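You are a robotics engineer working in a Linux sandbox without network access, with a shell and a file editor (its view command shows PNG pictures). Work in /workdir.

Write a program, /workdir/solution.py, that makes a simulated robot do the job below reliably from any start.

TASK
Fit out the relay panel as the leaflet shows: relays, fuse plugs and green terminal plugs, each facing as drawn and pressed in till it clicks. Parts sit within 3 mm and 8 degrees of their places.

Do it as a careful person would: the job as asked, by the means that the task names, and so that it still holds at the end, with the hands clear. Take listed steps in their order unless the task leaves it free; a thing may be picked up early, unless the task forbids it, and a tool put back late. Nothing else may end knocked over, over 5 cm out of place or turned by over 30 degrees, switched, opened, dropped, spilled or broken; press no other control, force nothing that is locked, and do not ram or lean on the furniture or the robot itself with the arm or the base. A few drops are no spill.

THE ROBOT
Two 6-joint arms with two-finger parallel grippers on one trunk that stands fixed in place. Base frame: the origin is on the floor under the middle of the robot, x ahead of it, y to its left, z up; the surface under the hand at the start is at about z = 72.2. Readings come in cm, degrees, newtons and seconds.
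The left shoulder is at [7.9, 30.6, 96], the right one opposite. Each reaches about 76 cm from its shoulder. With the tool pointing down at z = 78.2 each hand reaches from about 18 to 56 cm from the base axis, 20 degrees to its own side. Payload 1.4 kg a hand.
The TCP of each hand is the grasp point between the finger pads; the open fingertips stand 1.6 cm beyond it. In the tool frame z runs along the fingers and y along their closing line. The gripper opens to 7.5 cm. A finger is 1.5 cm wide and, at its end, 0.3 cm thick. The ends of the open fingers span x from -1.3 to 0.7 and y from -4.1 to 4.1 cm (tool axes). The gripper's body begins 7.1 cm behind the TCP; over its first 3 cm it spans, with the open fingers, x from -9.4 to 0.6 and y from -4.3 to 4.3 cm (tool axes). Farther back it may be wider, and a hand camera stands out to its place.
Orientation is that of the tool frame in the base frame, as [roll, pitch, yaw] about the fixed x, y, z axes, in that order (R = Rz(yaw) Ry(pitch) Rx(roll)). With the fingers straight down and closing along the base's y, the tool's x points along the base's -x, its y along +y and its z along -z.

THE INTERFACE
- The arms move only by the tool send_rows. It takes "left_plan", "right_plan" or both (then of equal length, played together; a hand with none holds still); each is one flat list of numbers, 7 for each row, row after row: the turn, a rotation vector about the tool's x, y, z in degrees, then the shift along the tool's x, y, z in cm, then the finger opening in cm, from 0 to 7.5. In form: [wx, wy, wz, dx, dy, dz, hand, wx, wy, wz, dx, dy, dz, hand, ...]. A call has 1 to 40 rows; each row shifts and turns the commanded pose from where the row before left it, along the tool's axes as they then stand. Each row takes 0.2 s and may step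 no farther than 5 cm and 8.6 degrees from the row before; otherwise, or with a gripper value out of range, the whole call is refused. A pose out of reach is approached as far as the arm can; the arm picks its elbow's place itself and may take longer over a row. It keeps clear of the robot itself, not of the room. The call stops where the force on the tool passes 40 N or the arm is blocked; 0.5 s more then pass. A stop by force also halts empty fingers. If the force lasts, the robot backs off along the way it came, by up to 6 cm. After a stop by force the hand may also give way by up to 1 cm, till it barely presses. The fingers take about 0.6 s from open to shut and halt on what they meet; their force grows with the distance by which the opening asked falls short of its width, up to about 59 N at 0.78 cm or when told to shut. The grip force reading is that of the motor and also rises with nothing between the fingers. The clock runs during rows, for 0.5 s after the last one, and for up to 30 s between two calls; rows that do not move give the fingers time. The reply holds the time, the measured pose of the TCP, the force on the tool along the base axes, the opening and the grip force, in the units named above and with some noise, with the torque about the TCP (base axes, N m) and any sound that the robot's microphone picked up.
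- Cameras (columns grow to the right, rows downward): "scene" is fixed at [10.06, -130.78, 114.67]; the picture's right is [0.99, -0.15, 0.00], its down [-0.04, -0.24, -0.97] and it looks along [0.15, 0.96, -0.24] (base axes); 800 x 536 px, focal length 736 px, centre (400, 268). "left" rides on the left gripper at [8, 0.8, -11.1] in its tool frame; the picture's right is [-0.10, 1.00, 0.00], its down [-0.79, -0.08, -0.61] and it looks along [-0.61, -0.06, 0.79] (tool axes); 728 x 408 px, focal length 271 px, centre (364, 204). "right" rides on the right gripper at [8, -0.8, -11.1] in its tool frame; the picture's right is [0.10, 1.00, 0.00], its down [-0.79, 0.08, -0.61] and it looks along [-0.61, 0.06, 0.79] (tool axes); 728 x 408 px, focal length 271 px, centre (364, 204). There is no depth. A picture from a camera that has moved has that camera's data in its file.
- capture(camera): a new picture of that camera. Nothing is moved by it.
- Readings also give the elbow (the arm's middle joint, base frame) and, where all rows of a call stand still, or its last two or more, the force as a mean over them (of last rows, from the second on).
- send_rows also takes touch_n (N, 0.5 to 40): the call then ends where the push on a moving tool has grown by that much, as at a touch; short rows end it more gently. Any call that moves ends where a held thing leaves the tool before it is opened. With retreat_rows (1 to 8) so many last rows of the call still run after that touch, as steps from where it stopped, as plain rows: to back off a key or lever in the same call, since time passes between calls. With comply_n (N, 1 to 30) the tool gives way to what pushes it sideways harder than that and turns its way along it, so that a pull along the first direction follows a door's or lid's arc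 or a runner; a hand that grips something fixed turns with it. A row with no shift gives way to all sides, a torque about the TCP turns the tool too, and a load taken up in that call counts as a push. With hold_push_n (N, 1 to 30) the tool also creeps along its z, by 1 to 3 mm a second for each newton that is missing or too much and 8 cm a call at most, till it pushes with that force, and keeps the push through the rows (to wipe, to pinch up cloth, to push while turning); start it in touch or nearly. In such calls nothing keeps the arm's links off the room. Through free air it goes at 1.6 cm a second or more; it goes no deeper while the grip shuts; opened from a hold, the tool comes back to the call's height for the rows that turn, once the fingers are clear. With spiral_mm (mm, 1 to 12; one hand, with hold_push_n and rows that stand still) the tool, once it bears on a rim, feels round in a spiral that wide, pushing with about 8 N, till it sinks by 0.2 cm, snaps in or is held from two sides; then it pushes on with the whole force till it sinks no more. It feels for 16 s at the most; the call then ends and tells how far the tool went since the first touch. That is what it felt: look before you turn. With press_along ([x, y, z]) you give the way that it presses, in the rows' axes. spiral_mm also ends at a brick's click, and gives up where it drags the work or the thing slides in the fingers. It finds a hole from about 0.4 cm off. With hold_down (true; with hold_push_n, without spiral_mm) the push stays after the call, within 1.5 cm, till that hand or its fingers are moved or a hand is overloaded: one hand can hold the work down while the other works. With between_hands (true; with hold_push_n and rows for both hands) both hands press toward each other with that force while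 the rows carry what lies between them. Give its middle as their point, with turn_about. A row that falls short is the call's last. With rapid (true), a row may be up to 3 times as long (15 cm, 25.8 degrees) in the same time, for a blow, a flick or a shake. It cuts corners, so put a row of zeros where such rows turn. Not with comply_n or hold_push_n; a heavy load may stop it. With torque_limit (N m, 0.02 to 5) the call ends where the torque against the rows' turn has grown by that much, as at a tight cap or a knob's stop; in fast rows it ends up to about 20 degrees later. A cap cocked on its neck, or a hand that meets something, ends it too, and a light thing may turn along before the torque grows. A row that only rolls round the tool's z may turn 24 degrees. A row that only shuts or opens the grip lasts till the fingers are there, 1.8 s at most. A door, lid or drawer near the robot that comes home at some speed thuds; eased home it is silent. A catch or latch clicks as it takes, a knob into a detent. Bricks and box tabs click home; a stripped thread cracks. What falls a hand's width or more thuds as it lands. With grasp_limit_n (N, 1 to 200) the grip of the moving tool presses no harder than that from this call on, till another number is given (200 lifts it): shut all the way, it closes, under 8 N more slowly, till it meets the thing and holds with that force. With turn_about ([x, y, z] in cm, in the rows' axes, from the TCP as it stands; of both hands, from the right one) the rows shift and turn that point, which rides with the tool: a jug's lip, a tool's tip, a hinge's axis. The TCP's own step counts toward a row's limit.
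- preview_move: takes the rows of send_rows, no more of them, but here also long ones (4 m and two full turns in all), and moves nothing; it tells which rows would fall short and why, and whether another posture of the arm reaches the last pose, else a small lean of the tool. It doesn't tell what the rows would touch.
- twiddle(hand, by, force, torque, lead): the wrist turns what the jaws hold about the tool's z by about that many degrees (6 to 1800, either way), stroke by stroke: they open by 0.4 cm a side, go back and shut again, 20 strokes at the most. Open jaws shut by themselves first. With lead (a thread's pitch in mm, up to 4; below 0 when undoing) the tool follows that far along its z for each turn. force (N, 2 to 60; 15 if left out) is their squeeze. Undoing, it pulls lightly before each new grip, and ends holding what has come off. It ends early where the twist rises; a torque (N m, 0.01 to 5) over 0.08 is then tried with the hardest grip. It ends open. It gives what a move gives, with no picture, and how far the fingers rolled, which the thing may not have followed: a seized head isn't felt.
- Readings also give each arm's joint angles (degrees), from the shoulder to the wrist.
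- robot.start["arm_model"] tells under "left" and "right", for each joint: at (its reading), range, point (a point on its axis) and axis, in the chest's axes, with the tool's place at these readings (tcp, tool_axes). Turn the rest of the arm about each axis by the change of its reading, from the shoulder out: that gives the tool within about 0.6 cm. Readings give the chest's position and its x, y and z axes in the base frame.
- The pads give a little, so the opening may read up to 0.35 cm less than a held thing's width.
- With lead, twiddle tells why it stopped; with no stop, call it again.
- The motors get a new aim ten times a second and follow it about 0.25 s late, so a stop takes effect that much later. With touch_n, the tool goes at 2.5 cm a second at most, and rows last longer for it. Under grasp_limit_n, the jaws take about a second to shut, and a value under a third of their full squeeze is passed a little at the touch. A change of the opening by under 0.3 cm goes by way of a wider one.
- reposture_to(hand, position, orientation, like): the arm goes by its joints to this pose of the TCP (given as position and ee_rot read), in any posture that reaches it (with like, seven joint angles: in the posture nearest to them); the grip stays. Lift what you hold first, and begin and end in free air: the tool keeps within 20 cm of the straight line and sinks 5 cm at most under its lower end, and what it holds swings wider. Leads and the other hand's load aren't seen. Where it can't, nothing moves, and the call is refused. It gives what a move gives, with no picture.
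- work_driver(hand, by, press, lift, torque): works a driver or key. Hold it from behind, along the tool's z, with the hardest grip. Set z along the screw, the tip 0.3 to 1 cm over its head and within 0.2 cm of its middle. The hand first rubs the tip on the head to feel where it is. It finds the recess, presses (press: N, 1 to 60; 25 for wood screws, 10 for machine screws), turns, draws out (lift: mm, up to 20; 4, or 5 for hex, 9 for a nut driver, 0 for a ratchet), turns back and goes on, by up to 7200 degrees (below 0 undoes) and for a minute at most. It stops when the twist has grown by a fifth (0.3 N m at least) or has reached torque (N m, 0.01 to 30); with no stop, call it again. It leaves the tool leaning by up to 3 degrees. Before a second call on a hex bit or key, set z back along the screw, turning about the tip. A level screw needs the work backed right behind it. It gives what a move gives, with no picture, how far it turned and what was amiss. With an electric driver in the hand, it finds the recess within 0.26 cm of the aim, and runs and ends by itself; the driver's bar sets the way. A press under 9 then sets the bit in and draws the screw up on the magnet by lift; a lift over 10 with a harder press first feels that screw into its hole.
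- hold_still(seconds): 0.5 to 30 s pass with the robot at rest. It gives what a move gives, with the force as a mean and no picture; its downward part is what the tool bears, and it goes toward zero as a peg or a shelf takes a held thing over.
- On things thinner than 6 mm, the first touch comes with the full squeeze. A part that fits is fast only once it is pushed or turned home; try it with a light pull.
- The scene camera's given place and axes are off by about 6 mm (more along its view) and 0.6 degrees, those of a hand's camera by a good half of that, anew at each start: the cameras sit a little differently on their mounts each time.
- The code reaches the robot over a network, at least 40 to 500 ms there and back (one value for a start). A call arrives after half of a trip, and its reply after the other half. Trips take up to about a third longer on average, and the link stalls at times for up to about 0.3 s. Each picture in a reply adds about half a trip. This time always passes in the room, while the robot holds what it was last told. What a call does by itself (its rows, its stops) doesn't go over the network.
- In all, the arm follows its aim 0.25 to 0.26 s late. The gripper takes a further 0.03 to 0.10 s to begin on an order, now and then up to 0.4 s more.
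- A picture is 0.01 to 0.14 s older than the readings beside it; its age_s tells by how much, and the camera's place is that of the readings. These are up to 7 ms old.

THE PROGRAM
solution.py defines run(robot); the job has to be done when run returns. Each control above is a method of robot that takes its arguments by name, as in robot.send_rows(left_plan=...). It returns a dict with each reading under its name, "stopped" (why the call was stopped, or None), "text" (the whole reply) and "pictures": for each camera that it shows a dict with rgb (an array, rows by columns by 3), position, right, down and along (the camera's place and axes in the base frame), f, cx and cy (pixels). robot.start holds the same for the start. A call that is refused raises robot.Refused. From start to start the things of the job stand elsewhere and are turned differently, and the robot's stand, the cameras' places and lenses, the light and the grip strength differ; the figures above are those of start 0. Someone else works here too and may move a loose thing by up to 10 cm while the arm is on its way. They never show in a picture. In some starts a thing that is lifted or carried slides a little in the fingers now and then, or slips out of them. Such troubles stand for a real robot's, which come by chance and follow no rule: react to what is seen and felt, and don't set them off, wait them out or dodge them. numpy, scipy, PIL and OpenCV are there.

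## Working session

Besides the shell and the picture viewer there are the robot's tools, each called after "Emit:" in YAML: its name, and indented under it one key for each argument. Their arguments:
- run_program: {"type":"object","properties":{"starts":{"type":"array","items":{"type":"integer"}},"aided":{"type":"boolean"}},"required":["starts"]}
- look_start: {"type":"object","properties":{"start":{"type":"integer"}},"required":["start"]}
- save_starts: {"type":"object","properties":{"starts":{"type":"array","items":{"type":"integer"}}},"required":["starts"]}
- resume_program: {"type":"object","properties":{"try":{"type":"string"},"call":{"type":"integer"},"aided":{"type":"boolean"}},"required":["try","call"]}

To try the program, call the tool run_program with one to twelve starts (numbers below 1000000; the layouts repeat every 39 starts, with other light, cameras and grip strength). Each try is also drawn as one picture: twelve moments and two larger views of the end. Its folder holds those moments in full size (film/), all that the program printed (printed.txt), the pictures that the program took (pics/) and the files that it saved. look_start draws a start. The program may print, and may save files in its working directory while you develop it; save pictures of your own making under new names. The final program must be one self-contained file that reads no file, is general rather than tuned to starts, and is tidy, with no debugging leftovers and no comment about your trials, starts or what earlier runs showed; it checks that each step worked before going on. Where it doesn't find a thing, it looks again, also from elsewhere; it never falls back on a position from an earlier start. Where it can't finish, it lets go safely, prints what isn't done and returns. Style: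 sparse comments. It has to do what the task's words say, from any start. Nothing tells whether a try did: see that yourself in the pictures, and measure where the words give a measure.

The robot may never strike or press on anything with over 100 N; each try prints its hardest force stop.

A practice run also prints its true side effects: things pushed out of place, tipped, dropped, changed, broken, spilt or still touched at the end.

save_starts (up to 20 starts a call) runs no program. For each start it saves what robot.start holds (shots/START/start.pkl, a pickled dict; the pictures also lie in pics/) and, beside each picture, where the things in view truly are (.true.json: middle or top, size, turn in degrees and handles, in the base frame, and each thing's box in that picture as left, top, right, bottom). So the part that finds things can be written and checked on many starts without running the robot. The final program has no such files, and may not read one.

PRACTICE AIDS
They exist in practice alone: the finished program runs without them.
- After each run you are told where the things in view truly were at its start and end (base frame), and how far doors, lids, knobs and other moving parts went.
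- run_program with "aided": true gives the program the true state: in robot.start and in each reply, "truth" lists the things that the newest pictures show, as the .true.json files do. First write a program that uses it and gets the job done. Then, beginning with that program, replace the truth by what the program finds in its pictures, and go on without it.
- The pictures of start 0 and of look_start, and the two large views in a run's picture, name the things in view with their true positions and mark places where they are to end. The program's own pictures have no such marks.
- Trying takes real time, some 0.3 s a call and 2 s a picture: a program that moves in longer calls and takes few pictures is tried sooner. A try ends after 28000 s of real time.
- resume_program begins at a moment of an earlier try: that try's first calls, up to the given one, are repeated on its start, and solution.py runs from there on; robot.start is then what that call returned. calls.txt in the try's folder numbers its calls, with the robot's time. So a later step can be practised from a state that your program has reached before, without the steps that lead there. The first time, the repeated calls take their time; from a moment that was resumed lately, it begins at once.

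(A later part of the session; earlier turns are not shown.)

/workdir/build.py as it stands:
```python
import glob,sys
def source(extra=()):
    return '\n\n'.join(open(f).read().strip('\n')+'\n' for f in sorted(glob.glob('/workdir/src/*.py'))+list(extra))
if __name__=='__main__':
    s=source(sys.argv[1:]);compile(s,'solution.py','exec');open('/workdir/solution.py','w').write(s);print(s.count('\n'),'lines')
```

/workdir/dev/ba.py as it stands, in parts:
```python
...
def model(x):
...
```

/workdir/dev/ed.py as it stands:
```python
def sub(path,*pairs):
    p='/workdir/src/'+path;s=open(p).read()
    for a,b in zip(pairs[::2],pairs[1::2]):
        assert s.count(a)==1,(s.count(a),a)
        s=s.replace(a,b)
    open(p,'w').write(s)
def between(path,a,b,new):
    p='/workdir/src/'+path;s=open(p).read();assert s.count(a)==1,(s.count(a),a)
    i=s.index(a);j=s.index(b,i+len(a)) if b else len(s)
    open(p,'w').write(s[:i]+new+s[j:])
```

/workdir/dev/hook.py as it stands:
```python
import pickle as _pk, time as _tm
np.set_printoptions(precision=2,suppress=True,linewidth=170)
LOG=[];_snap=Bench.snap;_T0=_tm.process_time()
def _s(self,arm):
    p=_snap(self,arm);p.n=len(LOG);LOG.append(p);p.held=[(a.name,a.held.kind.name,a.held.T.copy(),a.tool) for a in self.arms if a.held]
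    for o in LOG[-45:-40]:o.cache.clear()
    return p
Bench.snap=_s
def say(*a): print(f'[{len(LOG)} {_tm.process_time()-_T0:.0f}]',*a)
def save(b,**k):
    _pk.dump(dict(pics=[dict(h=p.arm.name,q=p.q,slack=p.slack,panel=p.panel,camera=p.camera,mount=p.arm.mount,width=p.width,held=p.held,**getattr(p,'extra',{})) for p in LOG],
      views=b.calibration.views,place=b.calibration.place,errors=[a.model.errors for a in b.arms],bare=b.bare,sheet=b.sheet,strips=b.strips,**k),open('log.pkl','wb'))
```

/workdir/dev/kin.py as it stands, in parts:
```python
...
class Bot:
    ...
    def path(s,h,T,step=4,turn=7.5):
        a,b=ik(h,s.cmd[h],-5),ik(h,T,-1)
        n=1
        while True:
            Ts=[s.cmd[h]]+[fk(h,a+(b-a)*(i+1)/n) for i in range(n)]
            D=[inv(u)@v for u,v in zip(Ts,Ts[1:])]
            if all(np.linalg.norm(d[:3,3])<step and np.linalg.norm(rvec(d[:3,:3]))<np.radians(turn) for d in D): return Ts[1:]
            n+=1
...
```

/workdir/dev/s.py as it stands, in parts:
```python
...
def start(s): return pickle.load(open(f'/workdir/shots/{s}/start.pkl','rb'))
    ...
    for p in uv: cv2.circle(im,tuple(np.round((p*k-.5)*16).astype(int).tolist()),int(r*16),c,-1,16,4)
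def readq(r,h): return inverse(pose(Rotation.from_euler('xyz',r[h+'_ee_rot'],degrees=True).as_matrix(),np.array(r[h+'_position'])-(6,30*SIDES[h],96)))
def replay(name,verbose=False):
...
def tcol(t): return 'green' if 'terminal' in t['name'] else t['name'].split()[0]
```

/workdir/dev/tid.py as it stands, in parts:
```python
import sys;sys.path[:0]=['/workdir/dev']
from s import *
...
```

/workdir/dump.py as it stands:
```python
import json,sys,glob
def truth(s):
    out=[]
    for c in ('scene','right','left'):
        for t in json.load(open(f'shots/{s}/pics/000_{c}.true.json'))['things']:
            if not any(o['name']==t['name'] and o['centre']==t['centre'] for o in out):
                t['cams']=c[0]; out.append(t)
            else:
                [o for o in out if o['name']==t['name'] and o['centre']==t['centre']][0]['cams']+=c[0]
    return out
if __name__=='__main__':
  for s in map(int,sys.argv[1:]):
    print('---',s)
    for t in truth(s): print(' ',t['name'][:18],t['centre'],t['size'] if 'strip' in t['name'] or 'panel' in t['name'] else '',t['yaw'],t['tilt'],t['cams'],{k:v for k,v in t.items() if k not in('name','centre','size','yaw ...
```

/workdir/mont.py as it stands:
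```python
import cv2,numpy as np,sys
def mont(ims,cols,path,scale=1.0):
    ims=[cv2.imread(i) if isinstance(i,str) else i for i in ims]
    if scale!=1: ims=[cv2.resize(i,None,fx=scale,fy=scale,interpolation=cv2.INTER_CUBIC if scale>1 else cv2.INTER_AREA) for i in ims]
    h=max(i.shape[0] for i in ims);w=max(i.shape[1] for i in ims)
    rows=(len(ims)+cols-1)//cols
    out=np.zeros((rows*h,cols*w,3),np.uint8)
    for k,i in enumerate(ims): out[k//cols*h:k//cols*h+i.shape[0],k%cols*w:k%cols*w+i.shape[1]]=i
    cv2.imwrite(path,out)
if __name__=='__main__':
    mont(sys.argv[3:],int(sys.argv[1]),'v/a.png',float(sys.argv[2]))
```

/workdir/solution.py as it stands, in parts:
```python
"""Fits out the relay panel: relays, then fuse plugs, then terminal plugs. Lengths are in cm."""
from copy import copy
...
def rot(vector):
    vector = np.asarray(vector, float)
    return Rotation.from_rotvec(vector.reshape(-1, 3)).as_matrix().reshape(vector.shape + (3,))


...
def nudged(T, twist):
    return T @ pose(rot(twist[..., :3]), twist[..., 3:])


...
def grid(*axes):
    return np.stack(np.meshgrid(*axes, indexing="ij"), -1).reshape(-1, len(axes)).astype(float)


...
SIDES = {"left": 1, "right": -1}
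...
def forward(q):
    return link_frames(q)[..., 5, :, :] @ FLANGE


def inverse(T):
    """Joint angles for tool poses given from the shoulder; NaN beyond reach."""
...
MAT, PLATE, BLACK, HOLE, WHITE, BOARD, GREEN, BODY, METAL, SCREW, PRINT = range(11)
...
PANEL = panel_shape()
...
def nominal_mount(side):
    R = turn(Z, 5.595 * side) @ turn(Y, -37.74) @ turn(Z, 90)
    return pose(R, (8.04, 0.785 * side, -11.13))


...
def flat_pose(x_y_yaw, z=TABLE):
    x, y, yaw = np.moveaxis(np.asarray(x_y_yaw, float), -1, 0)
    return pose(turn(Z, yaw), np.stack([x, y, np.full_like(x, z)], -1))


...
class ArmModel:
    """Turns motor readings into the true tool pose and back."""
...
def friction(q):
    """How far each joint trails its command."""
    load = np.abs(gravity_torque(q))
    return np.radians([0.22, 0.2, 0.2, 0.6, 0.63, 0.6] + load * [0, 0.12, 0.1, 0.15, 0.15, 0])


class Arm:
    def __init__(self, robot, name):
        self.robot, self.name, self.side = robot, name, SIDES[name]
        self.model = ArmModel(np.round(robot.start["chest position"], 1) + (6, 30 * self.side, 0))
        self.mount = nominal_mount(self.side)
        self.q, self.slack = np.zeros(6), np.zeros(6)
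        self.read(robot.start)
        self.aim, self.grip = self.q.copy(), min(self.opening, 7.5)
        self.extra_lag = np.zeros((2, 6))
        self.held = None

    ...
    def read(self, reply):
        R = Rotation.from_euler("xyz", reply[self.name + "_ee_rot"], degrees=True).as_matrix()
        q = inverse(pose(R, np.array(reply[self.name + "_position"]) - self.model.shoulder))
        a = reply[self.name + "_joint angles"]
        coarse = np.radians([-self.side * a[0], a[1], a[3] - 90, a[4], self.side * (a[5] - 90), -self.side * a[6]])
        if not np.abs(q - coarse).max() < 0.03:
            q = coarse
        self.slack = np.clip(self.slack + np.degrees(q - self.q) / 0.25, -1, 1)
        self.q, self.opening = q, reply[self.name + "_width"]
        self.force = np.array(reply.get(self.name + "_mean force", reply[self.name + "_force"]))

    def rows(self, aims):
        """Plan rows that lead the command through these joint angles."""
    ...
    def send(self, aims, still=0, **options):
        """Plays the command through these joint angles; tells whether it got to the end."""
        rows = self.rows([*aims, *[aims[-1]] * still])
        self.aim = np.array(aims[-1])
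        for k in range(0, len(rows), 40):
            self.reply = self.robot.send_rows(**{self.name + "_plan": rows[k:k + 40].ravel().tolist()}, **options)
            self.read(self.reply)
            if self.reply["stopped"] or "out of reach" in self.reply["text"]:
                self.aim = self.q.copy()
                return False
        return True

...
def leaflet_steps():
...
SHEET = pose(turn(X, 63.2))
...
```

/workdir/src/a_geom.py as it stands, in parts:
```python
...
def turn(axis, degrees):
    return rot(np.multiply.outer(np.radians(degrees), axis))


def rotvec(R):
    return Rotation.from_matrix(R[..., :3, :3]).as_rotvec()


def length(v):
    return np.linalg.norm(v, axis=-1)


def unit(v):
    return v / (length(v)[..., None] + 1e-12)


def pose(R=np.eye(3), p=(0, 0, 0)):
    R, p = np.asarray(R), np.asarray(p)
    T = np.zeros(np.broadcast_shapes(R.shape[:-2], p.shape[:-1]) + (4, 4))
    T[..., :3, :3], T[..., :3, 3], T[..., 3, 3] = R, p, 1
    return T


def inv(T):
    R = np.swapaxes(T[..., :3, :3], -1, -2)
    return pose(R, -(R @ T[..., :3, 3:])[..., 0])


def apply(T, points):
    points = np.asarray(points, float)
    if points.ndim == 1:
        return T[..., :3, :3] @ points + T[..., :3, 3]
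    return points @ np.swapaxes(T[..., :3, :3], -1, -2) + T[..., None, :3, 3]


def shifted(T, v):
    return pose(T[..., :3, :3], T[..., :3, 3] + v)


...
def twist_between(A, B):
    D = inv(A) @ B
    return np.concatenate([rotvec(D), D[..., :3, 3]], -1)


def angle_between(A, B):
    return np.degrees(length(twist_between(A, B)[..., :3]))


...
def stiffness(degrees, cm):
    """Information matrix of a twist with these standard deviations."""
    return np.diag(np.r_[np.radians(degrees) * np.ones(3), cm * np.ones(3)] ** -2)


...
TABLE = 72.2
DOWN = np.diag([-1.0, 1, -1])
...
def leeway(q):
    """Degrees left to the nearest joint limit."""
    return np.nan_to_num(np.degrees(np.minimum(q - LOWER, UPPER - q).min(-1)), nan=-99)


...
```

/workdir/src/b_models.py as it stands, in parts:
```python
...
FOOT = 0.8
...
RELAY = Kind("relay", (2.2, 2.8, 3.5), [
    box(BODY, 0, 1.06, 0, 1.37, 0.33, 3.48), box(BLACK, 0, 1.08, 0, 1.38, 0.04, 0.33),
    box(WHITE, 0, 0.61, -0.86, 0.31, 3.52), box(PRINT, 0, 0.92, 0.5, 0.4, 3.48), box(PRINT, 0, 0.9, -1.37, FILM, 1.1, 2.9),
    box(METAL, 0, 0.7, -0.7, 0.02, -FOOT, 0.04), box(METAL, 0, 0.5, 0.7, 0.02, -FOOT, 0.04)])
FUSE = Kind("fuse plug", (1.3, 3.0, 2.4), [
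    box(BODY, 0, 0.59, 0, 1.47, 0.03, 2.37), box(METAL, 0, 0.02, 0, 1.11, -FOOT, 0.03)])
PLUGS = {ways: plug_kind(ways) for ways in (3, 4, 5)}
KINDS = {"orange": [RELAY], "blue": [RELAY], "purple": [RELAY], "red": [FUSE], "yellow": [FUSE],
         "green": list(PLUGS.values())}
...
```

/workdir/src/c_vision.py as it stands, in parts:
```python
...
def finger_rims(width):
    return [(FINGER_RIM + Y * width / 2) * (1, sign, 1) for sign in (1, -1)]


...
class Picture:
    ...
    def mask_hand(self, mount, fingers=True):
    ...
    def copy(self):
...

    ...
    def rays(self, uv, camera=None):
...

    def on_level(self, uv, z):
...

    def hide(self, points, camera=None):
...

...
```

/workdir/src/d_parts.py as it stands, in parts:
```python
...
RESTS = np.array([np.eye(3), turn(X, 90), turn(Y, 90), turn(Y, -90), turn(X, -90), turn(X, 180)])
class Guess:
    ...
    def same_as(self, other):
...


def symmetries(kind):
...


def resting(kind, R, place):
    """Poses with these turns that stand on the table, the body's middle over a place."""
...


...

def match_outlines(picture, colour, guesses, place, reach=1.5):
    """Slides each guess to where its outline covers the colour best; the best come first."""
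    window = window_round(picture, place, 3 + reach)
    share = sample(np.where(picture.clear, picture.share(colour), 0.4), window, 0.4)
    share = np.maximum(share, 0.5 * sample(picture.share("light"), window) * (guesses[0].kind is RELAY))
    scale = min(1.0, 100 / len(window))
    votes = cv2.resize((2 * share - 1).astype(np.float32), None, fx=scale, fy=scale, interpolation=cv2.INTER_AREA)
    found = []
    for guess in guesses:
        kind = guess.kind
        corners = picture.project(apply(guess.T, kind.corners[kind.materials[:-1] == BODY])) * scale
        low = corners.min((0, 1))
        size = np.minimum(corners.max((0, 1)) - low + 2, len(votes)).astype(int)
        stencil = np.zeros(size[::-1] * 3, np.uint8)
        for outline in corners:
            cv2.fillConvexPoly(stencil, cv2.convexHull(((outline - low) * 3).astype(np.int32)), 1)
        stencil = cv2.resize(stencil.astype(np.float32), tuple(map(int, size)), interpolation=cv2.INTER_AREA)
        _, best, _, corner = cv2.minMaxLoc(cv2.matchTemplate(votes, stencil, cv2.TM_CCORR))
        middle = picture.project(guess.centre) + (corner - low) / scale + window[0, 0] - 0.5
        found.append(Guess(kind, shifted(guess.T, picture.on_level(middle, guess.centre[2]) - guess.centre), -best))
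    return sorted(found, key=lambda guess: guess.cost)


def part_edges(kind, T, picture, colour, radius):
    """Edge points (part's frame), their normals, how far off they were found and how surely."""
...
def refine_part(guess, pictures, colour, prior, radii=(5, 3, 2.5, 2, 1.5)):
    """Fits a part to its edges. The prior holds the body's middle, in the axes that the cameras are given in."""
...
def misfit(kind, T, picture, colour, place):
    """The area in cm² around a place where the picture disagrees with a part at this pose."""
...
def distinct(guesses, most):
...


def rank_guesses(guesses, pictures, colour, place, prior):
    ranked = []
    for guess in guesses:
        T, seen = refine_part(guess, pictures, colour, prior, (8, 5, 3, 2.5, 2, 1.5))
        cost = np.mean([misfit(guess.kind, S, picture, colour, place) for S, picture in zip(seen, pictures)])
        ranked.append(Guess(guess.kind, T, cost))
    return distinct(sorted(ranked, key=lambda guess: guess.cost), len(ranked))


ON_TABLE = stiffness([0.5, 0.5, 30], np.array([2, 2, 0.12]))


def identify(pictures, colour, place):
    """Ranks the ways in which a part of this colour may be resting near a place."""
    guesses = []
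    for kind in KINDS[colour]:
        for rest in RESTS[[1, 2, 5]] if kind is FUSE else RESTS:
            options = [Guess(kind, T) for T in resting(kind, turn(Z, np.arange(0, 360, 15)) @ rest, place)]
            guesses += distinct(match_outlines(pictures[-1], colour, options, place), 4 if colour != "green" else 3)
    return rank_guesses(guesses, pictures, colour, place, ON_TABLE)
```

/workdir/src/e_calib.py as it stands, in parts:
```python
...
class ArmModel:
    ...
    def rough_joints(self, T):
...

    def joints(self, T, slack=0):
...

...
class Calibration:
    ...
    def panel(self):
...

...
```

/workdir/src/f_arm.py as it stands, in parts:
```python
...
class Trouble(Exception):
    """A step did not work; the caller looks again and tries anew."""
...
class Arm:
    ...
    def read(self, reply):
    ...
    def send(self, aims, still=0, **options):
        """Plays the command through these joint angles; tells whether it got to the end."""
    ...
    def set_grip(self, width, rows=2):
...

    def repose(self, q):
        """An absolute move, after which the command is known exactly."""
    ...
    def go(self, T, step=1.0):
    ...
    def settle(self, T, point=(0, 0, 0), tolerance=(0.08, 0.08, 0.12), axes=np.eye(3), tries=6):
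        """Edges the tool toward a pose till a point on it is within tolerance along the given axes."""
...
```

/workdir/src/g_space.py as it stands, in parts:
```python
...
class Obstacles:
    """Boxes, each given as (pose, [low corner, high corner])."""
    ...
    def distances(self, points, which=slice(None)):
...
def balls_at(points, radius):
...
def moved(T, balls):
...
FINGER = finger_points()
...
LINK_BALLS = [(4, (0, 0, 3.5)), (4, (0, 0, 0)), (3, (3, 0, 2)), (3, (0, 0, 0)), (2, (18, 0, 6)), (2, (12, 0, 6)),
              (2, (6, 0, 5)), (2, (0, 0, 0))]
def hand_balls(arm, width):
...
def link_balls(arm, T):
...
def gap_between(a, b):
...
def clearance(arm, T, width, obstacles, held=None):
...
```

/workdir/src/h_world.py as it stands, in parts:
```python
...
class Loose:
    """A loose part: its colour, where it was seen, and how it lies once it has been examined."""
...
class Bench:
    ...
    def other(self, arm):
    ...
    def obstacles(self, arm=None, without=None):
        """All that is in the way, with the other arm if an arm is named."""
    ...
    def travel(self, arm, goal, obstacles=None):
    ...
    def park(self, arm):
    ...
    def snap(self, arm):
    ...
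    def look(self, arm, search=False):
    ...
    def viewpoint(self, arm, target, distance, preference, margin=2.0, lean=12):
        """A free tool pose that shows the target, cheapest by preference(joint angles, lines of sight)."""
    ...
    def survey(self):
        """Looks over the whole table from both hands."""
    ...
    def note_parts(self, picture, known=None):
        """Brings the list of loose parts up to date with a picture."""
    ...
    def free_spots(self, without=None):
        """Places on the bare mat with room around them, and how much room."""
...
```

```bash
cd /workdir && cat > src/i_plan.py <<'E'
# ---------------------------------------------------------------- choosing grasps

PAD = np.array([-0.1, 0, 0.8])
FINGER_END = np.array([[-0.55, 0, 1.6], [0.6, 0, 1.6], [-2, 0, 0]])
TILTS = (0, -12, 12, -22, 22, -31, 31, -38, -44, -50)
# How far down the body the fingers reach to plug a part in, and how far up those that hand it over.
HEAD_FLOOR = {RELAY: 1.1, FUSE: 0.7, **dict.fromkeys(PLUGS.values(), 0.5)}
TAIL_CEILING = {RELAY: 1.9, FUSE: 1.3, **dict.fromkeys(PLUGS.values(), 0.75)}
NEVER = 1000.0


def grasp_pose(closing, up, tilt, over, floor):
    """The tool in a part's frame: pads over a point, finger ends at a level; a negative tilt lowers the camera."""
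    approach = turn(closing, tilt) @ -up
    R = np.c_[np.cross(closing, approach), closing, approach]
    p = over - R @ PAD
    return pose(R, p + up * (floor - p @ up - (FINGER_END @ R.T @ up).min()))


def span(kind, G):
    return np.abs(G[:3, 1]) @ np.ptp(kind.bounds, axis=0)


def tilt_cost(degrees):
    return (degrees / 30) ** 2


def head_grasps(kind, floor, closings=(X, -X, Y, -Y)):
    return [grasp_pose(closing, Z, tilt, kind.centre, floor) for closing in closings for tilt in TILTS]


def tail_top(kind, G):
    """How far toward the head the fingers of a grasp cover a part."""
    points = apply(G, FINGER[FINGER[:, 2] > -1, :3] * (1, 0, 1))
    return points[(np.abs(points[:, :2]) < kind.size[:2] / 2 + 0.6).all(1), 2].max(initial=0)


def tail_grasps(kind, up):
    """Grasps from above, with their costs, that leave the head of a lying part free for the other hand."""
    if up[2] < -0.5:
        return [(grasp_pose(closing, up, 0, kind.centre, -TAIL_CEILING[kind]), 0) for closing in (X, -X, Y, -Y)]
    floor = max(0.28 - np.abs(up) @ kind.size / 2, -0.8)
    grasps = [(grasp_pose(np.cross(Z, up), up, tilt, kind.centre, floor), 2 * tilt_cost(tilt)) for tilt in (0, -12, 12, -22)]
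    return [(shifted(G, Z * (TAIL_CEILING[kind] - tail_top(kind, G))), cost) for G, cost in grasps]


def carry_grasps(guess):
    """Any grasp from above that will move a part, with its cost; skew ones turn it as they shut."""
    kind, up = guess.kind, guess.T[2, :3]
    levels = kind.corners[0] @ up
    floors = [max(levels.min() + 0.28, levels.max() - 2.4), levels.mean() - 0.1]
    grasps = []
    for axis, sign in product(np.eye(3), (1, -1)):
        slope = abs(axis @ up)
        if slope < 0.55:
            over = kind.bounds.mean(0) if axis[2] else kind.centre
            for skew, tilt, (rank, floor) in product((0, 18, -18, 34, -34), TILTS, enumerate(floors)):
                closing = turn(up, skew) @ unit(axis - up * (axis @ up)) * sign
                cost = tilt_cost(tilt) + abs(skew) / 6 + 2 * axis[2] + 1.5 * rank + 8 * slope
                grasps.append((grasp_pose(closing, up, tilt, over, floor), cost))
    return grasps


def rest_of(T):
    return int((RESTS[:, 2] @ T[2, :3]).argmax())


def strain(arm, *poses):
    """The cost of being near a joint limit at any of these tool poses."""
    room = np.min([leeway(arm.model.rough_joints(T)) for T in poses], 0)
    return np.where(room > 2.5, 3 * np.maximum(1 - room / 22, 0) ** 2, NEVER)


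class Planner:
    """Finds the cheapest way for a part to one of some seats: straight, by the other hand, or by the table."""

    def __init__(self, bench, kind, seats, part=None):
        self.bench, self.kind, self.part = bench, kind, part
        self.obstacles = bench.obstacles(without=part)
        self.goals = [(seat, seat.T @ flip) for seat in seats if seat.kind is kind for flip in symmetries(kind)]
        self.finishes, self.stages = {}, {}

    def crowding(self, arm, T, G, rise, spare=(2.2, 1.5, 1.0, 0.6)):
        """The cost of what is near the hand as it comes down to a pose, and the best opening for it."""
        best = NEVER, 0
        for extra in spare:
            opening = span(self.kind, G) + extra
            gap = min(clearance(arm, shifted(T, Z * h), opening, self.obstacles) for h in (0, rise / 2, rise))
            if gap > -0.12:
                best = min(best, (12 * max(0.18 - gap, 0) + 2.5 * max(1.5 - extra, 0), opening))
            if gap > 0.18 or gap < -1:
                break
        return best

    def finish(self, arm, G):
        """Plugging in with this grasp: cost, seat, and the part's pose in the panel's frame."""
        key = arm.name, G.round(3).tobytes()
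        if key not in self.finishes:
            options = [(NEVER, None, None)]
            tilt = np.degrees(np.arccos(np.clip(-G[2, 2], -1, 1)))
            if tilt < 58 and apply(G, FINGER_END)[:, 2].min() > 0.1:
                for seat, goal in self.goals:
                    T = self.bench.calibration.panel @ goal @ G
                    cost = strain(arm, shifted(T, -0.7 * Z), shifted(T, 3 * Z)) + 1.5 * tilt_cost(tilt)
                    if cost < NEVER:
                        options.append((cost + self.crowding(arm, T, G, 3, (1.5, 1.0, 0.6))[0], seat, goal))
            self.finishes[key] = min(options, key=lambda option: option[0])
        return self.finishes[key]

    def takeover(self, giver, G):
        """The cheapest grasp with which the other hand can take the part from this one and plug it in."""
        kind, taker = self.kind, self.bench.other(giver)
        theirs = moved(G, hand_balls(giver, span(kind, G) + 1))
        options = []
        for closing in (X, -X, Y, -Y):
            crossed = abs(closing @ G[:3, 1]) < 0.5
            floor = tail_top(kind, G) - (np.clip(span(kind, G) - 1.85, -0.12, 0.6) if crossed else -0.25)
            floor = max(floor, HEAD_FLOOR[kind])
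            if kind.size[2] - floor > 0.55 and abs(G[2, 1]) < 0.5:
                options += [(self.finish(taker, H)[0] + (2 if crossed else 3), H) for H in head_grasps(kind, floor, [closing])]
        for cost, H in sorted(options, key=lambda option: option[0]):
            if cost < NEVER:
                ours = moved(H, hand_balls(taker, span(kind, H) + 1.6))
                if min(gap_between(a[a[:, 3] > 0.15], b) for a, b in ((ours, theirs), (theirs, ours))) > 0.3:
                    return cost, H
        return NEVER, None

    def meeting(self, giver, G, H):
        """A pose of the part in the air where both hands can hold it, low over bare mat if possible."""
        taker, random = self.bench.other(giver), self.bench.random
        places = random.uniform((24, -18, TABLE + 8), (48, 18, TABLE + 22), (60000, 3))
        P = pose(Rotation.from_quat(random.normal(size=(len(places), 4))).as_matrix(), places)
        P = P[strain(giver, P @ G) < 1.2]
        back = pose(p=-4 * Z)
        cost = strain(giver, P @ G, P @ G @ back) + strain(taker, P @ H, P @ H @ back)
        P, cost = P[cost < 3], cost[cost < 3]
        under = balls_at(P[:, :2, 3], TABLE + 0.5)
        cost += 0.1 * (P[:, 2, 3] - TABLE) - 0.25 * self.obstacles.distances(under)[1:].min(0).clip(0, 6)
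        cost += 0.3 * np.maximum(29 - P[:, 0, 3], 0) + 1.5 * (P @ H @ taker.mount)[:, 2, 2]
        for T in P[np.argsort(cost)][:150]:
            hands = (giver, T @ G), (taker, T @ H)
            if all(clearance(arm, S @ step, 4.5, self.obstacles) > 2.2 for arm, S in hands for step in (np.eye(4), back)):
                bodies = [np.vstack([link_balls(arm, S), moved(S, hand_balls(arm, 4.5))]) for arm, S in hands]
                if min(gap_between(a[:len(LINK_BALLS)], b) for a, b in (bodies, bodies[::-1])) > 4:
                    return T
        raise Trouble("no room to change hands")

    def routes(self, rest):
        """Arms, grasps and costs that bring a part from this way of resting to its seat without putting it down."""
        routes = []
        for arm in self.bench.arms:
            if rest == 0:
                routes += [(arm, G, self.finish(arm, G)[0]) for G in head_grasps(self.kind, HEAD_FLOOR[self.kind])]
            else:
                routes += [(arm, G, cost + self.takeover(arm, G)[0]) for G, cost in tail_grasps(self.kind, RESTS[rest, 2])]
        return [route for route in routes if route[2] < NEVER]

    def stage(self, rest):
        """Poses on free mat, what it costs to go on from each, and by which route."""
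        if rest not in self.stages:
            spots, room = self.bench.free_spots(self.part)
            yaws = np.arange(0, 360, 15)
            places = np.repeat(spots, len(yaws), 0)
            P = resting(self.kind, np.tile(turn(Z, yaws) @ RESTS[rest], (len(spots), 1, 1)), places)
            routes = self.routes(rest)
            costs = np.array([cost + strain(arm, P @ G) for arm, G, cost in routes] + [14 + 0.3 * length(places[:, :2] - (30, 0))])
            cramped = np.repeat(0.5 * np.maximum(6.5 - room, 0), len(yaws))
            self.stages[rest] = P, costs.min(0) + cramped, [(routes + [None])[k] for k in costs.argmin(0)]
        return self.stages[rest]

    def put_down(self, arm, G, T):
        """The cheapest pose on the table for a part that is now at T, held with this grasp."""
        P, onward, routes = self.stage(rest_of(T))
        costs = onward + strain(arm, P @ G) + 0.02 * length(P[:, :3, 3] - T[:3, 3])
        for k in np.argsort(costs + self.bench.random.uniform(0, 0.4, len(costs)))[:200:4]:
            steps = [(arm, G)] + ([routes[k][:2]] if routes[k] else [])
            if costs[k] < NEVER and all(self.lift_needed(a, P[k] @ S, S) < 0.8 for a, S in steps):
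                return costs[k] + 3, shifted(P[k], Z * self.lift_needed(arm, P[k] @ G, G))
        return NEVER, None

    def lift_needed(self, arm, T, G):
        opening = span(self.kind, G) + 2
        lift = max(0.1 - clearance(arm, T, opening, self.obstacles), 0)
        return lift if lift == 0 or clearance(arm, shifted(T, Z * lift), opening, self.obstacles) > 0.05 else NEVER

    def pick(self, guess, shake=0.0):
        """The cheapest way to pick the part up: cost, arm, grasp and opening."""
        best = NEVER, None, None, 0
        rest, arms = rest_of(guess.T), self.bench.arms
        direct = self.routes(rest) if RESTS[rest, 2] @ guess.T[2, :3] > 0.9 else []
        carrying = [(arm, G, cost) for G, cost in carry_grasps(guess) for arm in arms]
        for options in (direct, carrying):
            least = 0 if options is direct else 3 + min([route[2] for route in direct], default=0)
            if least >= best[0]:
                break
            costs = [cost + strain(arm, guess.T @ G, shifted(guess.T @ G, 3.5 * Z)) + shake * self.bench.random.random()
                     for arm, G, cost in options]
            for k in np.argsort(costs):
                arm, G, _ = options[k]
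                if costs[k] + least >= best[0]:
                    break
                cost, opening = self.crowding(arm, guess.T @ G, G, 3.5)
                cost += costs[k]
                if options is carrying and cost + least < best[0]:
                    least = 3 + self.stage(rest)[1].min(initial=NEVER)
                    cost += self.put_down(arm, G, guess.T)[0]
                if cost < best[0]:
                    best = cost, arm, G, opening
        return best
E
cat > /tmp/e.py <<'E'
import sys;sys.path[:0]=['/workdir/dev']
from ed import *
between('d_parts.py','def rank_guesses',None,'''ON_TABLE = stiffness([0.5, 0.5, 30], np.array([2, 2, 0.12]))
IN_HAND = stiffness([0.7, 12, 0.7], np.array([0.4, 0.05, 0.4]))
ADRIFT = stiffness(25, 1.5)
# How unlikely each way of resting is.
RARITY = {RELAY: (0, 1, 1, 1, 1, 2), FUSE: (1, 0.5, 0, None, None, 0.5),
          **dict.fromkeys(PLUGS.values(), (0.3, 0, 0.25, 0.25, 0.15, 0.3))}


def rank_guesses(guesses, pictures, colour, place, prior, radii=(5, 3, 2.5, 2, 1.5)):
    """Fits each guess and adds its misfit to its cost; the best come first."""
    ranked = []
    for guess in guesses:
        T, seen = refine_part(guess, pictures, colour, prior, radii)
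        misses = [misfit(guess.kind, S, picture, colour, place) for S, picture in zip(seen, pictures)]
        ranked.append(Guess(guess.kind, T, guess.cost + sum(misses)))
    return distinct(sorted(ranked, key=lambda guess: guess.cost), len(ranked))


def identify(picture, colour, place, on_strip):
    """Ranks the ways in which a part of this colour may be resting near a place."""
    guesses = []
    for kind in KINDS[colour]:
        for rest, rarity in enumerate(RARITY[kind]):
            if rarity is not None:
                poses = resting(kind, turn(Z, np.arange(0, 360, 15)) @ RESTS[rest], place)
                options = [Guess(kind, T, rarity) for T in shifted(poses, Z * on_strip * (1.4 if rest else 0.65))]
                guesses += distinct(match_outlines(picture, colour, options, place), 3 if colour == "green" else 4)
    return rank_guesses(guesses, [picture], colour, place, ON_TABLE)


def support(guess, picture, colour):
    """The share of a part's outline that lies on an edge of its colour."""
    _, _, offset, weight = part_edges(guess.kind, guess.T, picture, colour, 4)
    return np.mean((weight > 0.1) & (np.abs(offset) < 1.8)) if len(offset) > 8 else 0.0
''')
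sub('d_parts.py','''        found.append(Guess(kind, shifted(guess.T, picture.on_level(middle, guess.centre[2]) - guess.centre), -best))
    return sorted(found, key=lambda guess: guess.cost)''','''        eye = picture.camera[:3, 3]
        across = picture.camera[:3, 2] if facing else Z
        centre = eye + picture.rays(middle) * ((guess.centre - eye) @ across) / (picture.rays(middle) @ across)
        found.append((-best, Guess(kind, shifted(guess.T, centre - guess.centre), guess.cost)))
    return [guess for _, guess in sorted(found, key=lambda entry: entry[0])]''','place, reach=1.5):\n    """Slides each guess to','place, reach=1.5, facing=False):\n    """Slides each guess, level or facing the camera, to')
E
python3 /tmp/e.py
cat > src/j_skills.py <<'E'
# ---------------------------------------------------------------- handling the parts

class Fitter(Bench):
    def clear_for(self, arm):
        self.park(self.other(arm))
        return arm

    def close_look(self, arm, place, earlier=()):
        """A picture of a place from nearby, and from another side than earlier ones."""
        def preference(q, sight):
            cost = 0.5 * length(q - arm.q) + 6 * np.abs(sight[:, 2] + 0.88)
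            return cost + sum(2 * unit(sight[:, :2]) @ unit((place - p.camera[:3, 3])[:2]) for p in earlier)

        self.travel(arm, self.viewpoint(arm, place, 19, preference))
        return self.look(arm)

    def examine(self, part):
        """Finds out how a loose part lies; gives the ranked guesses."""
        arm = self.clear_for(self.arms[int(part.place[1] < 0)])
        picture = self.close_look(arm, part.place)
        part.guess = None
        self.note_parts(picture)
        if part not in self.loose:
            raise Trouble("the part is no longer there")
        guesses = identify(picture, part.colour, part.place, self.on_strip(part.place))
        say('examine', part.colour, [(g.kind.name[:5], rest_of(g.T), round(float(g.cost), 2)) for g in guesses[:3]], support(guesses[0], picture, part.colour))
        pictures = [picture]
        while guesses[1].cost - guesses[0].cost < 0.6 and len(pictures) < 3:
            pictures.append(self.close_look(arm, guesses[0].centre, pictures))
            guesses = self.review(part, guesses, pictures[-1])
        part.guess, part.place = guesses[0], guesses[0].centre
        self.note_parts(pictures[-1], part)
        return guesses

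    def on_strip(self, place):
        return bool(self.strips) and Obstacles(self.strips).distances(np.r_[place[:2], TABLE + 0.7][None]).min() < -0.3

    def review(self, part, guesses, picture):
        place = guesses[0].centre
        guesses = match_outlines(picture, part.colour, guesses[:14], place, 1.2)
        guesses = rank_guesses(guesses, [picture], part.colour, place, ON_TABLE)
        say('review', part.colour, [(g.kind.name[:5], rest_of(g.T), round(float(g.cost), 2)) for g in guesses[:3]], support(guesses[0], picture, part.colour), guesses[0].centre - place)
        return guesses

    def pick(self, part, seats):
        guesses = self.examine(part)
        cost, arm, G, opening = Planner(self, part.guess.kind, seats, part).pick(part.guess)
        if arm is None:
            raise Trouble("no way to grasp it")
        say('pick', arm.name, cost, G[:3, 1], G[:3, 2], opening)
        self.clear_for(arm)
        T = part.guess.T @ G
        rise = apply(part.guess.T, part.guess.kind.corners[0])[:, 2].max() + 1.2 - apply(T, FINGER_END)[:, 2].min()
        arm.grip = opening
        self.travel(arm, shifted(T, Z * rise))
        picture = self.look(arm)
        guess = self.review(part, guesses, picture)[0]
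        if not guess.same_as(part.guess):
            raise Trouble("it lies otherwise than it seemed")
        flip = min(symmetries(guess.kind), key=lambda S: angle_between(guess.T @ S, part.guess.T))
        T = guess.T @ flip @ G
        arm.go(shifted(T, Z * (rise - 0.9)))
        arm.go(T)
        arm.settle(T, PAD, (0.12, 0.15, 0.12), T[:3, :3], 4)
        held = Guess(guess.kind, inv(arm.tool) @ T @ inv(G))
        arm.set_grip(0, 4)
        say('shut', arm.opening, span(guess.kind, G), twist_between(T, arm.tool)[3:], arm.force)
        held.colour = part.colour
        held.T[1, 3] -= held.centre[1]
        arm.held = held
        self.loose.remove(part)
        self.cleared.append(part.place)
        arm.go(shifted(arm.tool, 3.5 * Z))
        self.see_held(arm, self.look(arm))
        return arm

    def see_held(self, arm, picture):
        held, view = arm.held, picture.copy()
        view.camera = arm.mount
        view.mask_hand(arm.mount, fingers=False)
        held.cost = 0
        seen = rank_guesses([held], [view], held.colour, held.centre, IN_HAND)[0]
        say('held', np.degrees(rotvec(seen.T[:3, :3] @ held.T[:3, :3].T)), seen.centre - held.centre, round(seen.cost, 2), round(support(seen, view, held.colour), 2), arm.opening)
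        held.T = seen.T
        picture.extra = dict(fit=(held.kind.name, arm.tool @ held.T))

    def hand_over(self, giver, H, planner):
        taker, held = self.other(giver), giver.held
        kind, G = held.kind, inv(held.T)
        P = planner.meeting(giver, G, H)
        say('meet', P[:3, 3], H[:3, 1], H[:3, 2], tail_top(kind, G))
        self.travel(giver, P @ G)
        self.see_held(giver, self.look(giver))
        taker.grip = span(kind, H) + 1.6
        self.travel(taker, giver.tool @ held.T @ shifted(H, 7 * Z))
        shift = np.zeros(3)
        for rise in (3, kind.size[2] + 0.3 - apply(H, FINGER_END)[:, 2].min()):
            taker.go(shifted(giver.tool @ held.T, shift) @ shifted(H, rise * Z))
            picture = self.look(taker)
            guess = Guess(kind, shifted(giver.tool @ held.T, shift))
            seen = self.see_offered(giver, guess, picture)
            say('offered', (seen.centre - guess.centre) @ guess.T[:3, :3], angle_between(seen.T, guess.T))
            shift += seen.centre - guess.centre
        T = seen.T @ H
        taker.go(T, 0.5)
        taker.settle(T, PAD, (0.1, 0.12, 0.12), T[:3, :3], 4)
        taken = Guess(kind, inv(taker.tool) @ seen.T)
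        self.snap(giver)
        taker.set_grip(0, 4)
        say('taken', taker.opening, span(kind, H), twist_between(T, taker.tool)[3:])
        taken.colour = held.colour
        taken.T[1, 3] -= taken.centre[1]
        giver.read(taker.reply)
        giver.set_grip(span(kind, G) + 1.4, 3)
        giver.held, taker.held = None, taken
        giver.go(shifted(giver.tool @ pose(p=-4 * Z), -1.5 * P[:3, 2]))
        taker.read(giver.reply)
        self.park(giver)
        self.see_held(taker, self.look(taker))
        return taker

    def see_offered(self, giver, guess, picture):
        colour = giver.held.colour
        for coarse in (True, False):
            view = picture.copy()
            if coarse:
                guess = match_outlines(view, colour, [guess], guess.centre, 1.0, facing=True)[0]
            tool = guess.T @ inv(giver.held.T)
            eye = apply(inv(tool), view.camera[:3, 3])
            for rim in finger_rims(giver.opening):
                if eye[1] / rim[4, 1] > 1:
                    view.hide(apply(tool, np.vstack([rim, rim[-1] * (1, 0, 1) + rim[4] * Y])))
            guess = rank_guesses([guess], [view], colour, guess.centre, stiffness(1, 0.3), (8, 5, 3, 2.5, 2, 1.5))[0]
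        picture.extra = dict(fit=(guess.kind.name, guess.T))
        return guess

    def put_down(self, arm, P):
        held = arm.held
        T = P @ inv(held.T)
        self.travel(arm, shifted(T, 2 * Z))
        self.look(arm)
        arm.go(shifted(T, 0.4 * Z))
        arm.go(shifted(T, -0.1 * Z), 0.25)
        part = Loose(held.colour, apply(P, held.kind.centre))
        part.votes, part.guess = 4, Guess(held.kind, P)
        arm.set_grip(arm.opening + 2, 3)
        arm.held = None
        self.loose.append(part)
        arm.go(shifted(arm.tool, 4.5 * Z))
        return part

    def line_up(self, arm, goal):
        self.travel(arm, self.calibration.panel @ shifted(goal, (FOOT + 1.6) * Z) @ inv(arm.held.T))
        for k in range(3):
            picture = self.look(arm)
            self.see_held(arm, picture)
            P = (self.calibration.panel if picture.panel is None else picture.panel) @ goal
            tip = apply(arm.held.T, -FOOT * Z)
            miss = apply(inv(P) @ arm.tool, tip)
            say('line up', miss, np.degrees(twist_between(P, arm.tool @ arm.held.T)[:3]), picture.panel is not None and twist_between(self.calibration.panel @ goal, P)[3:])
            if k and length(miss[:2]) < 0.1 or k == 2:
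                break
            T = shifted(P, (FOOT + 0.3) * Z) @ inv(arm.held.T)
            if not k:
                arm.go(T, 0.5)
            arm.settle(T, tip, (0.06, 0.06, 0.2))
        return P
E
cat > dev/t3.py <<'E'
def rep(a,P):
    print(a.reply['clock'],a.reply['stopped'],{k:v for k,v in a.reply.items() if not k.startswith(('left_','right_','chest')) and k not in('text','clock','stopped','pictures') and 'allow' not in k},'tip',apply(inv(P)@a.tool@a.held.T,-FOOT*Z),'F',a.force,a.opening)
def run(robot):
    t0=_tm.time()
    b=Fitter(robot)
    for a in b.arms:a.repose(a.model.joints(pose(turn(Z, 15 * a.side) @ DOWN, (27, 41 * a.side, TABLE + 25))))
    try:
        b.survey();say('survey',_tm.time()-t0,b.arms[1].reply['clock'])
        for colour in ('orange','blue','red','green'):
            seats=[s for s in b.seats if s.colour==colour and not s.filled]
            part=min([p for p in b.loose if p.colour==colour],key=lambda p:p.place[0])
            arm=b.pick(part,seats)
            for i in range(5):
                pl=Planner(b,arm.held.kind,seats);G=inv(arm.held.T)
                c1,seat,goal=pl.finish(arm,G);c2,H=pl.takeover(arm,G);c3,P=pl.put_down(arm,G,arm.tool@arm.held.T);say('next',c1,c2,c3)
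                if c1<=min(c2,c3)+1:break
                if c2<c3+1:arm=b.hand_over(arm,H,pl)
                else:arm=b.pick(b.put_down(arm,P),seats)
            P=b.line_up(arm,goal)
            arm.go(shifted(P,(FOOT-.2)*Z)@inv(arm.held.T),.25);rep(arm,P)
            arm.send([arm.aim]*5,hold_push_n=25,spiral_mm=4,press_along=(-P[:3,2]@arm.tool[:3,:3]).tolist());rep(arm,P)
            p=b.look(arm);b.see_held(arm,p)
            if p.panel is not None:say('seated',twist_between(p.panel@goal,arm.tool@arm.held.T))
            arm.aim=arm.q.copy();arm.send([arm.aim]*2);rep(arm,P)
            arm.set_grip(arm.opening+1.2,3);rep(arm,P);arm.held=None;seat.filled=True
            T=shifted(arm.tool,5*Z);arm.go(T);say('up',arm.tool[:3,3]-T[:3,3],_tm.time()-t0);arm.repose(arm.q);b.look(arm)
        for a in b.arms:b.park(a)
    finally:save(b)
E
python3 build.py dev/hook.py dev/t3.py
```

```text
1737 lines
```

```bash
cd /workdir && cat > dev/fake.py <<'E'
"""Kinematic stand-in for the robot with a painted camera: for logic and planning only."""
import sys,time,traceback,glob;sys.path[:0]=['/workdir','/workdir/dev']
import s as S
from s import *
RGB=dict(orange=(225,120,30),blue=(35,90,200),purple=(140,60,180),red=(225,40,35),yellow=(225,200,30),green=(95,190,85))
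MC={PLATE:(170,168,165),BLACK:(50,50,50),HOLE:(12,12,12),WHITE:(228,225,220),BOARD:(45,90,48),GREEN:(85,175,75),METAL:(190,190,190),SCREW:(110,110,110)}
def scene(s,seed=0):
    tr=truth(s%39);rng=np.random.default_rng(s+seed);parts=[];fix=[]
    pt=[t for t in tr if 'panel' in t['name']][0];panel=flat_pose([*pt['centre'][:2],pt['yaw']]);sheet=flat_pose([pt['centre'][0]+19,pt['centre'][1]-7,-90])
    for t in tr:
        n=t['name']
        if 'strip' in n: h=np.array(t['size'])/2;fix.append((flat_pose([*t['centre'][:2],t['yaw']]),np.array([[-h[0],-h[1],0],[h[0],h[1],1.4]])))
        elif n=='leaflet': sheet=flat_pose([*t['centre'][:2],t['yaw']])@pose(p=(0,-9.65,0))
        elif n.endswith(('relay','fuse plug','terminal plug')):
            k=RELAY if 'relay' in n else FUSE if 'fuse' in n else PLUGS[dict(thr=3,fou=4,fiv=5)[n[:3]]]
            R=turn(Z,t['yaw'])@turn(X,t['tilt']) if k is not FUSE else turn(Z,rng.uniform(0,360))@turn(Y,90)
            parts.append(dict(k=k,c=tcol(t),T=pose(R,t['centre']-R@k.bounds.mean(0)),by={},seated=False))
    return panel,sheet,fix,parts
class Fake:
    class Refused(Exception):pass
    def __init__(s,n):
        rng=s.rng=np.random.default_rng(n);s.panel,s.sheet,s.fix,s.parts=scene(n);s.clock=0;s.npic=0;s.ncall=0;s.hits=[];st=start(n%39)
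        s.m={h:ArmModel((6,30*d,96)) for h,d in SIDES.items()};s.q={h:readq(st,h) for h in SIDES};s.cmd={h:forward(s.q[h]) for h in SIDES};s.w={h:7.5 for h in SIDES}
        for m in s.m.values():m.errors[:12]=rng.normal(size=12)*ArmModel.SPREAD[:12]*.6
        s.mount={h:nudged(nominal_mount(d),rng.normal(size=6)*[.002,.002,.002,.2,.2,.3]) for h,d in SIDES.items()};s.start=s.reply()
    def tool(s,h):return s.m[h].tool(s.q[h])
    def reply(s,**k):
        r={'stopped':None,'text':' '.join(k),'clock':round(s.clock,1),'chest position':[0,0,96],**k}
        for h,d in SIDES.items():
            T=forward(s.q[h]);a=np.degrees(s.q[h]);r.update({h+'_position':T[:3,3]+s.m[h].shoulder,h+'_ee_rot':Rotation.from_matrix(T[:3,:3]).as_euler('xyz',degrees=True),h+'_width':s.w[h],h+'_force':[0,0,0],h+'_joint angles':[-d*a[0],a[1],0,a[2]+90,a[3],d*a[4]+90,-d*a[5]]})
        return r
    def step(s,h,T):
        q=inverse(T)
        if leeway(q)<-2:return False
        s.cmd[h]=T;f=friction(q);s.q[h]=np.clip(s.q[h],q-f,q+f);t=s.tool(h)
        for p in s.parts:
            if h in p['by'] and not p['seated']:p['T']=t@p['by'][h]
        class A:model=s.m[h];mount=s.mount[h]
        it=[('table',pose(p=TABLE*Z),[(-200,-200,-20),(200,200,0)]),('sheet',s.sheet@SHEET,[(-21,0,-5),(21,29.7,0)])]+[('strip',*f) for f in s.fix]+[('panel',s.panel,b) for b in PANEL.boxes]+[(p['c'],p['T'],p['k'].bounds) for p in s.parts if not p['by']]
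        B=moved(t,hand_balls(A,s.w[h]))
        if (B[:,2]-B[:,3]).min()<80 or B[:,0].max()>50:
            d=(Obstacles([i[1:] for i in it]).distances(B[:,:3])-B[:,3]*.7).min(1)
            if d.min()<-.12:s.hits.append((it[d.argmin()][0],round(float(d.min()),1),s.npic))
        return True
    def grip(s,h,w):
        t=s.tool(h);s.w[h]=w
        for p in s.parts:
            L=inv(t)@p['T'];k=p['k'];ax=abs(L[1,:3]).argmax();sp=np.ptp(k.bounds,axis=0)[ax]
            if h in p['by']:
                if w>sp:
                    del p['by'][h]
                    if not p['by'] and not p['seated']:
                        u=p['T'][:3,:3]@RESTS[rest_of(p['T']),2];R=rot(unit(np.cross(u,Z))*np.arccos(min(u[2],1)))@p['T'][:3,:3];p['T']=resting(k,R,apply(p['T'],k.centre))
                else:s.w[h]=sp-.1
            elif w<sp-.2 and Obstacles([(L,k.bounds)]).distances(np.array([[0,0,1.3],[-.5,0,.8],[.4,0,1.3]])).min()<-.05:
                u=L[:3,ax]*np.sign(L[1,ax]);c=apply(L,k.bounds.mean(0));R=rot(unit(np.cross(u,Y))*np.arccos(min(u[1],1)))@L[:3,:3];p['by'][h]=pose(R,c*(1,0,1)-R@k.bounds.mean(0));s.w[h]=sp-.1
    def send_rows(s,**k):
        h='left' if 'left_plan' in k else 'right';rows=np.array(k[h+'_plan']).reshape(-1,7);assert len(rows)<=40 and length(rows[:,:3]).max()<8.6 and length(rows[:,3:6]).max()<5 and 0<=rows[:,6].min() and rows[:,6].max()<=7.5;s.clock+=.7;s.ncall+=1
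        for r in rows:
            s.clock+=.2;s.grip(h,r[6])
            if not s.step(h,nudged(s.cmd[h],np.r_[np.radians(r[:3]),r[3:6]])):return s.reply(**{'out of reach':1})
            for p in s.parts:
              if h in p['by'] and not p['seated']:
                for st in sum(leaflet_steps(),[]):
                  for f in symmetries(p['k']):
                    G=s.panel@st.T@f;D=inv(G)@p['T'];tip=apply(D,-FOOT*Z)
                    if st.kind is p['k'] and st.colour==p['c'] and length(tip[:2])<.3 and tip[2]<(.5 if 'hold_push_n' in k else -.5) and angle_between(G,p['T'])<6:
                        s.q[h]=s.m[h].joints(G@inv(p['by'][h]));s.cmd[h]=forward(s.q[h]);p['T']=G;p['seated']=True;s.clock+=4;return s.reply(sound='click')
        return s.reply()
    def reposture_to(s,hand,position,orientation):
        s.step(hand,pose(Rotation.from_euler('xyz',orientation,degrees=True).as_matrix(),position-s.m[hand].shoulder));s.clock+=1;return s.reply()
    def capture(s,camera):
        s.npic+=1;C=s.tool(camera)@s.mount[camera];Ci=inv(C);K=2;im=np.full((408*K,728*K,3),150,np.uint8)
        def poly(P,col):
            L=apply(Ci,P);o=[]
            for a,b in zip(L,np.roll(L,-1,0)):
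                if a[2]>1:o.append(a)
                if (a[2]>1)!=(b[2]>1):o.append(a+(b-a)*(1-a[2])/(b[2]-a[2]))
            if len(o)>2:o=np.array(o);cv2.fillPoly(im,[(((o[:,:2]/o[:,2:]*271.2+(364,204))*K-.5)*8).round().astype(np.int32)],tuple(map(float,col)),8,3)
        def cube(T,b,col):
            e=apply(inv(T),C[:3,3])
            for a in range(3):
                for i in(0,1):
                    if (e[a]-b[i][a])*(2*i-1)>0:
                        v=[(b[0][j]+.008,b[1][j]-.008) for j in range(3)];v[a]=(b[i][a],);n=T[:3,a]*(2*i-1);poly(apply(T,grid(*v)[[0,1,3,2]]),np.array(col)*(.7+.3*n[2]+.1*n[0]+.05*n[1]))
        poly(np.array([[17,-55,TABLE],[95,-55,TABLE],[95,70,TABLE],[17,70,TABLE]]),(25,140,125));cube(s.panel,PANEL.boxes[0],MC[PLATE])
        for T,b in s.fix:cube(T,b,(235,165,178))
        far=lambda T,b:-length((apply(T,np.mean(b,0))-C[:3,3])[:2])
        D=[((0 if p['T'][2,3]<74.6 and length((p['T'][:3,3]-C[:3,3])[:2])>length((s.panel[:3,3]-C[:3,3])[:2]) else 9,-length(p['T'][:3,3]-C[:3,3])),p) for p in s.parts]+[((round(b[0,2]/.8),far(s.panel,b)) if b[1,2]-b[0,2]>.05 else (round(b[0,2]/.8)-.5,0),(b,m)) for b,m in list(zip(PANEL.boxes,PANEL.materials))[1:]]
        poly(apply(s.sheet@SHEET,[(-21,0,0),(21,0,0),(21,29.7,0),(-21,29.7,0)]),(220,218,212))
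        for _,p in sorted(D,key=lambda d:d[0]):
            if isinstance(p,tuple):cube(s.panel,p[0],MC[p[1]]);continue
            k=p['k'];e=apply(inv(p['T']),C[:3,3]);b0=k.boxes[0]
            for i in sorted(range(len(k.boxes)),key=lambda i:0 if i==0 else (1 if (((k.boxes[i,0]>b0[1]-.02)&(e>b0[1]))|((k.boxes[i,1]<b0[0]+.02)&(e<b0[0]))).any() else -i)):
                m=k.materials[i];c=np.array(RGB[p['c']]);cube(p['T'],k.boxes[i],c if m==BODY else c*.8+45 if m==PRINT else MC[m])
        for h in sorted(SIDES,key=lambda h:h==camera):
            t=s.tool(h);e=apply(inv(t),C[:3,3])
            for rim in finger_rims(s.w[h]):
                if h==camera and any(h in p['by'] for p in s.parts):rim=np.vstack([rim[4:],rim[-1]*(1,0,1)+rim[4]*Y])
                elif h!=camera and e[1]/rim[4,1]<1:continue
                poly(apply(t,rim),(42,42,42))
            cube(t,[(-7.4,-s.w[h]/2-2.3,-11),(.7,s.w[h]/2+2.3,-5.4)],(55,55,55))
        im[335*K:,250*K:480*K]=45
        im=cv2.GaussianBlur(cv2.resize(im,(728,408),interpolation=cv2.INTER_AREA),(0,0),.5);s.last=im
        return {'pictures':{camera:dict(rgb=im,f=271.2,cx=364.,cy=204.)}}
if __name__=='__main__':
    import os,io,contextlib;os.chdir('/tmp');code=compile(open('/workdir/solution.py').read(),'/workdir/solution.py','exec')
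    for n in map(int,sys.argv[1:]):
        r=Fake(n);t=time.time();g={};exec(code,g)
        with open(f'/tmp/fake{n}.txt','w') as f,contextlib.redirect_stdout(f):
            try:g['run'](r)
            except Exception:traceback.print_exc(limit=-3)
        cv2.imwrite('/workdir/v/f.png',r.last[:,:,::-1])
        print(n,'seated',sum(p['seated'] for p in r.parts),'of',len(r.parts),'clock',round(r.clock),'pics',r.npic,'calls',r.ncall,'cpu',round(time.time()-t),'hits',list({(a,c):(a,b,c) for a,b,c in r.hits}.values())[:6],flush=True)
E
export OPENBLAS_NUM_THREADS=1; python3 dev/fake.py 0; cut -c1-170 /tmp/fake0.txt
```

```text
Traceback (most recent call last):
  File "/workdir/dev/fake.py", line 109, in <module>
    r=Fake(n);t=time.time();g={};exec(code,g)
  File "/workdir/dev/fake.py", line 22, in __init__
    rng=s.rng=np.random.default_rng(n);s.panel,s.sheet,s.fix,s.parts=scene(n);s.clock=0;s.npic=0;s.ncall=0;s.hits=[];st=start(n%39)
                                                                     ~~~~~^^^
  File "/workdir/dev/fake.py", line 8, in scene
    tr=truth(s%39);rng=np.random.default_rng(s+seed);parts=[];fix=[]
  File "/workdir/dump.py", line 5, in truth
    for t in json.load(open(f'shots/{s}/pics/000_{c}.true.json'))['things']:
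                       ~~~~^^^^^^^^^^^^^^^^^^^^^^^^^^^^^^^^^^^^^
FileNotFoundError: [Errno 2] No such file or directory: 'shots/0/pics/000_scene.true.json'
cut: /tmp/fake0.txt: No such file or directory
```

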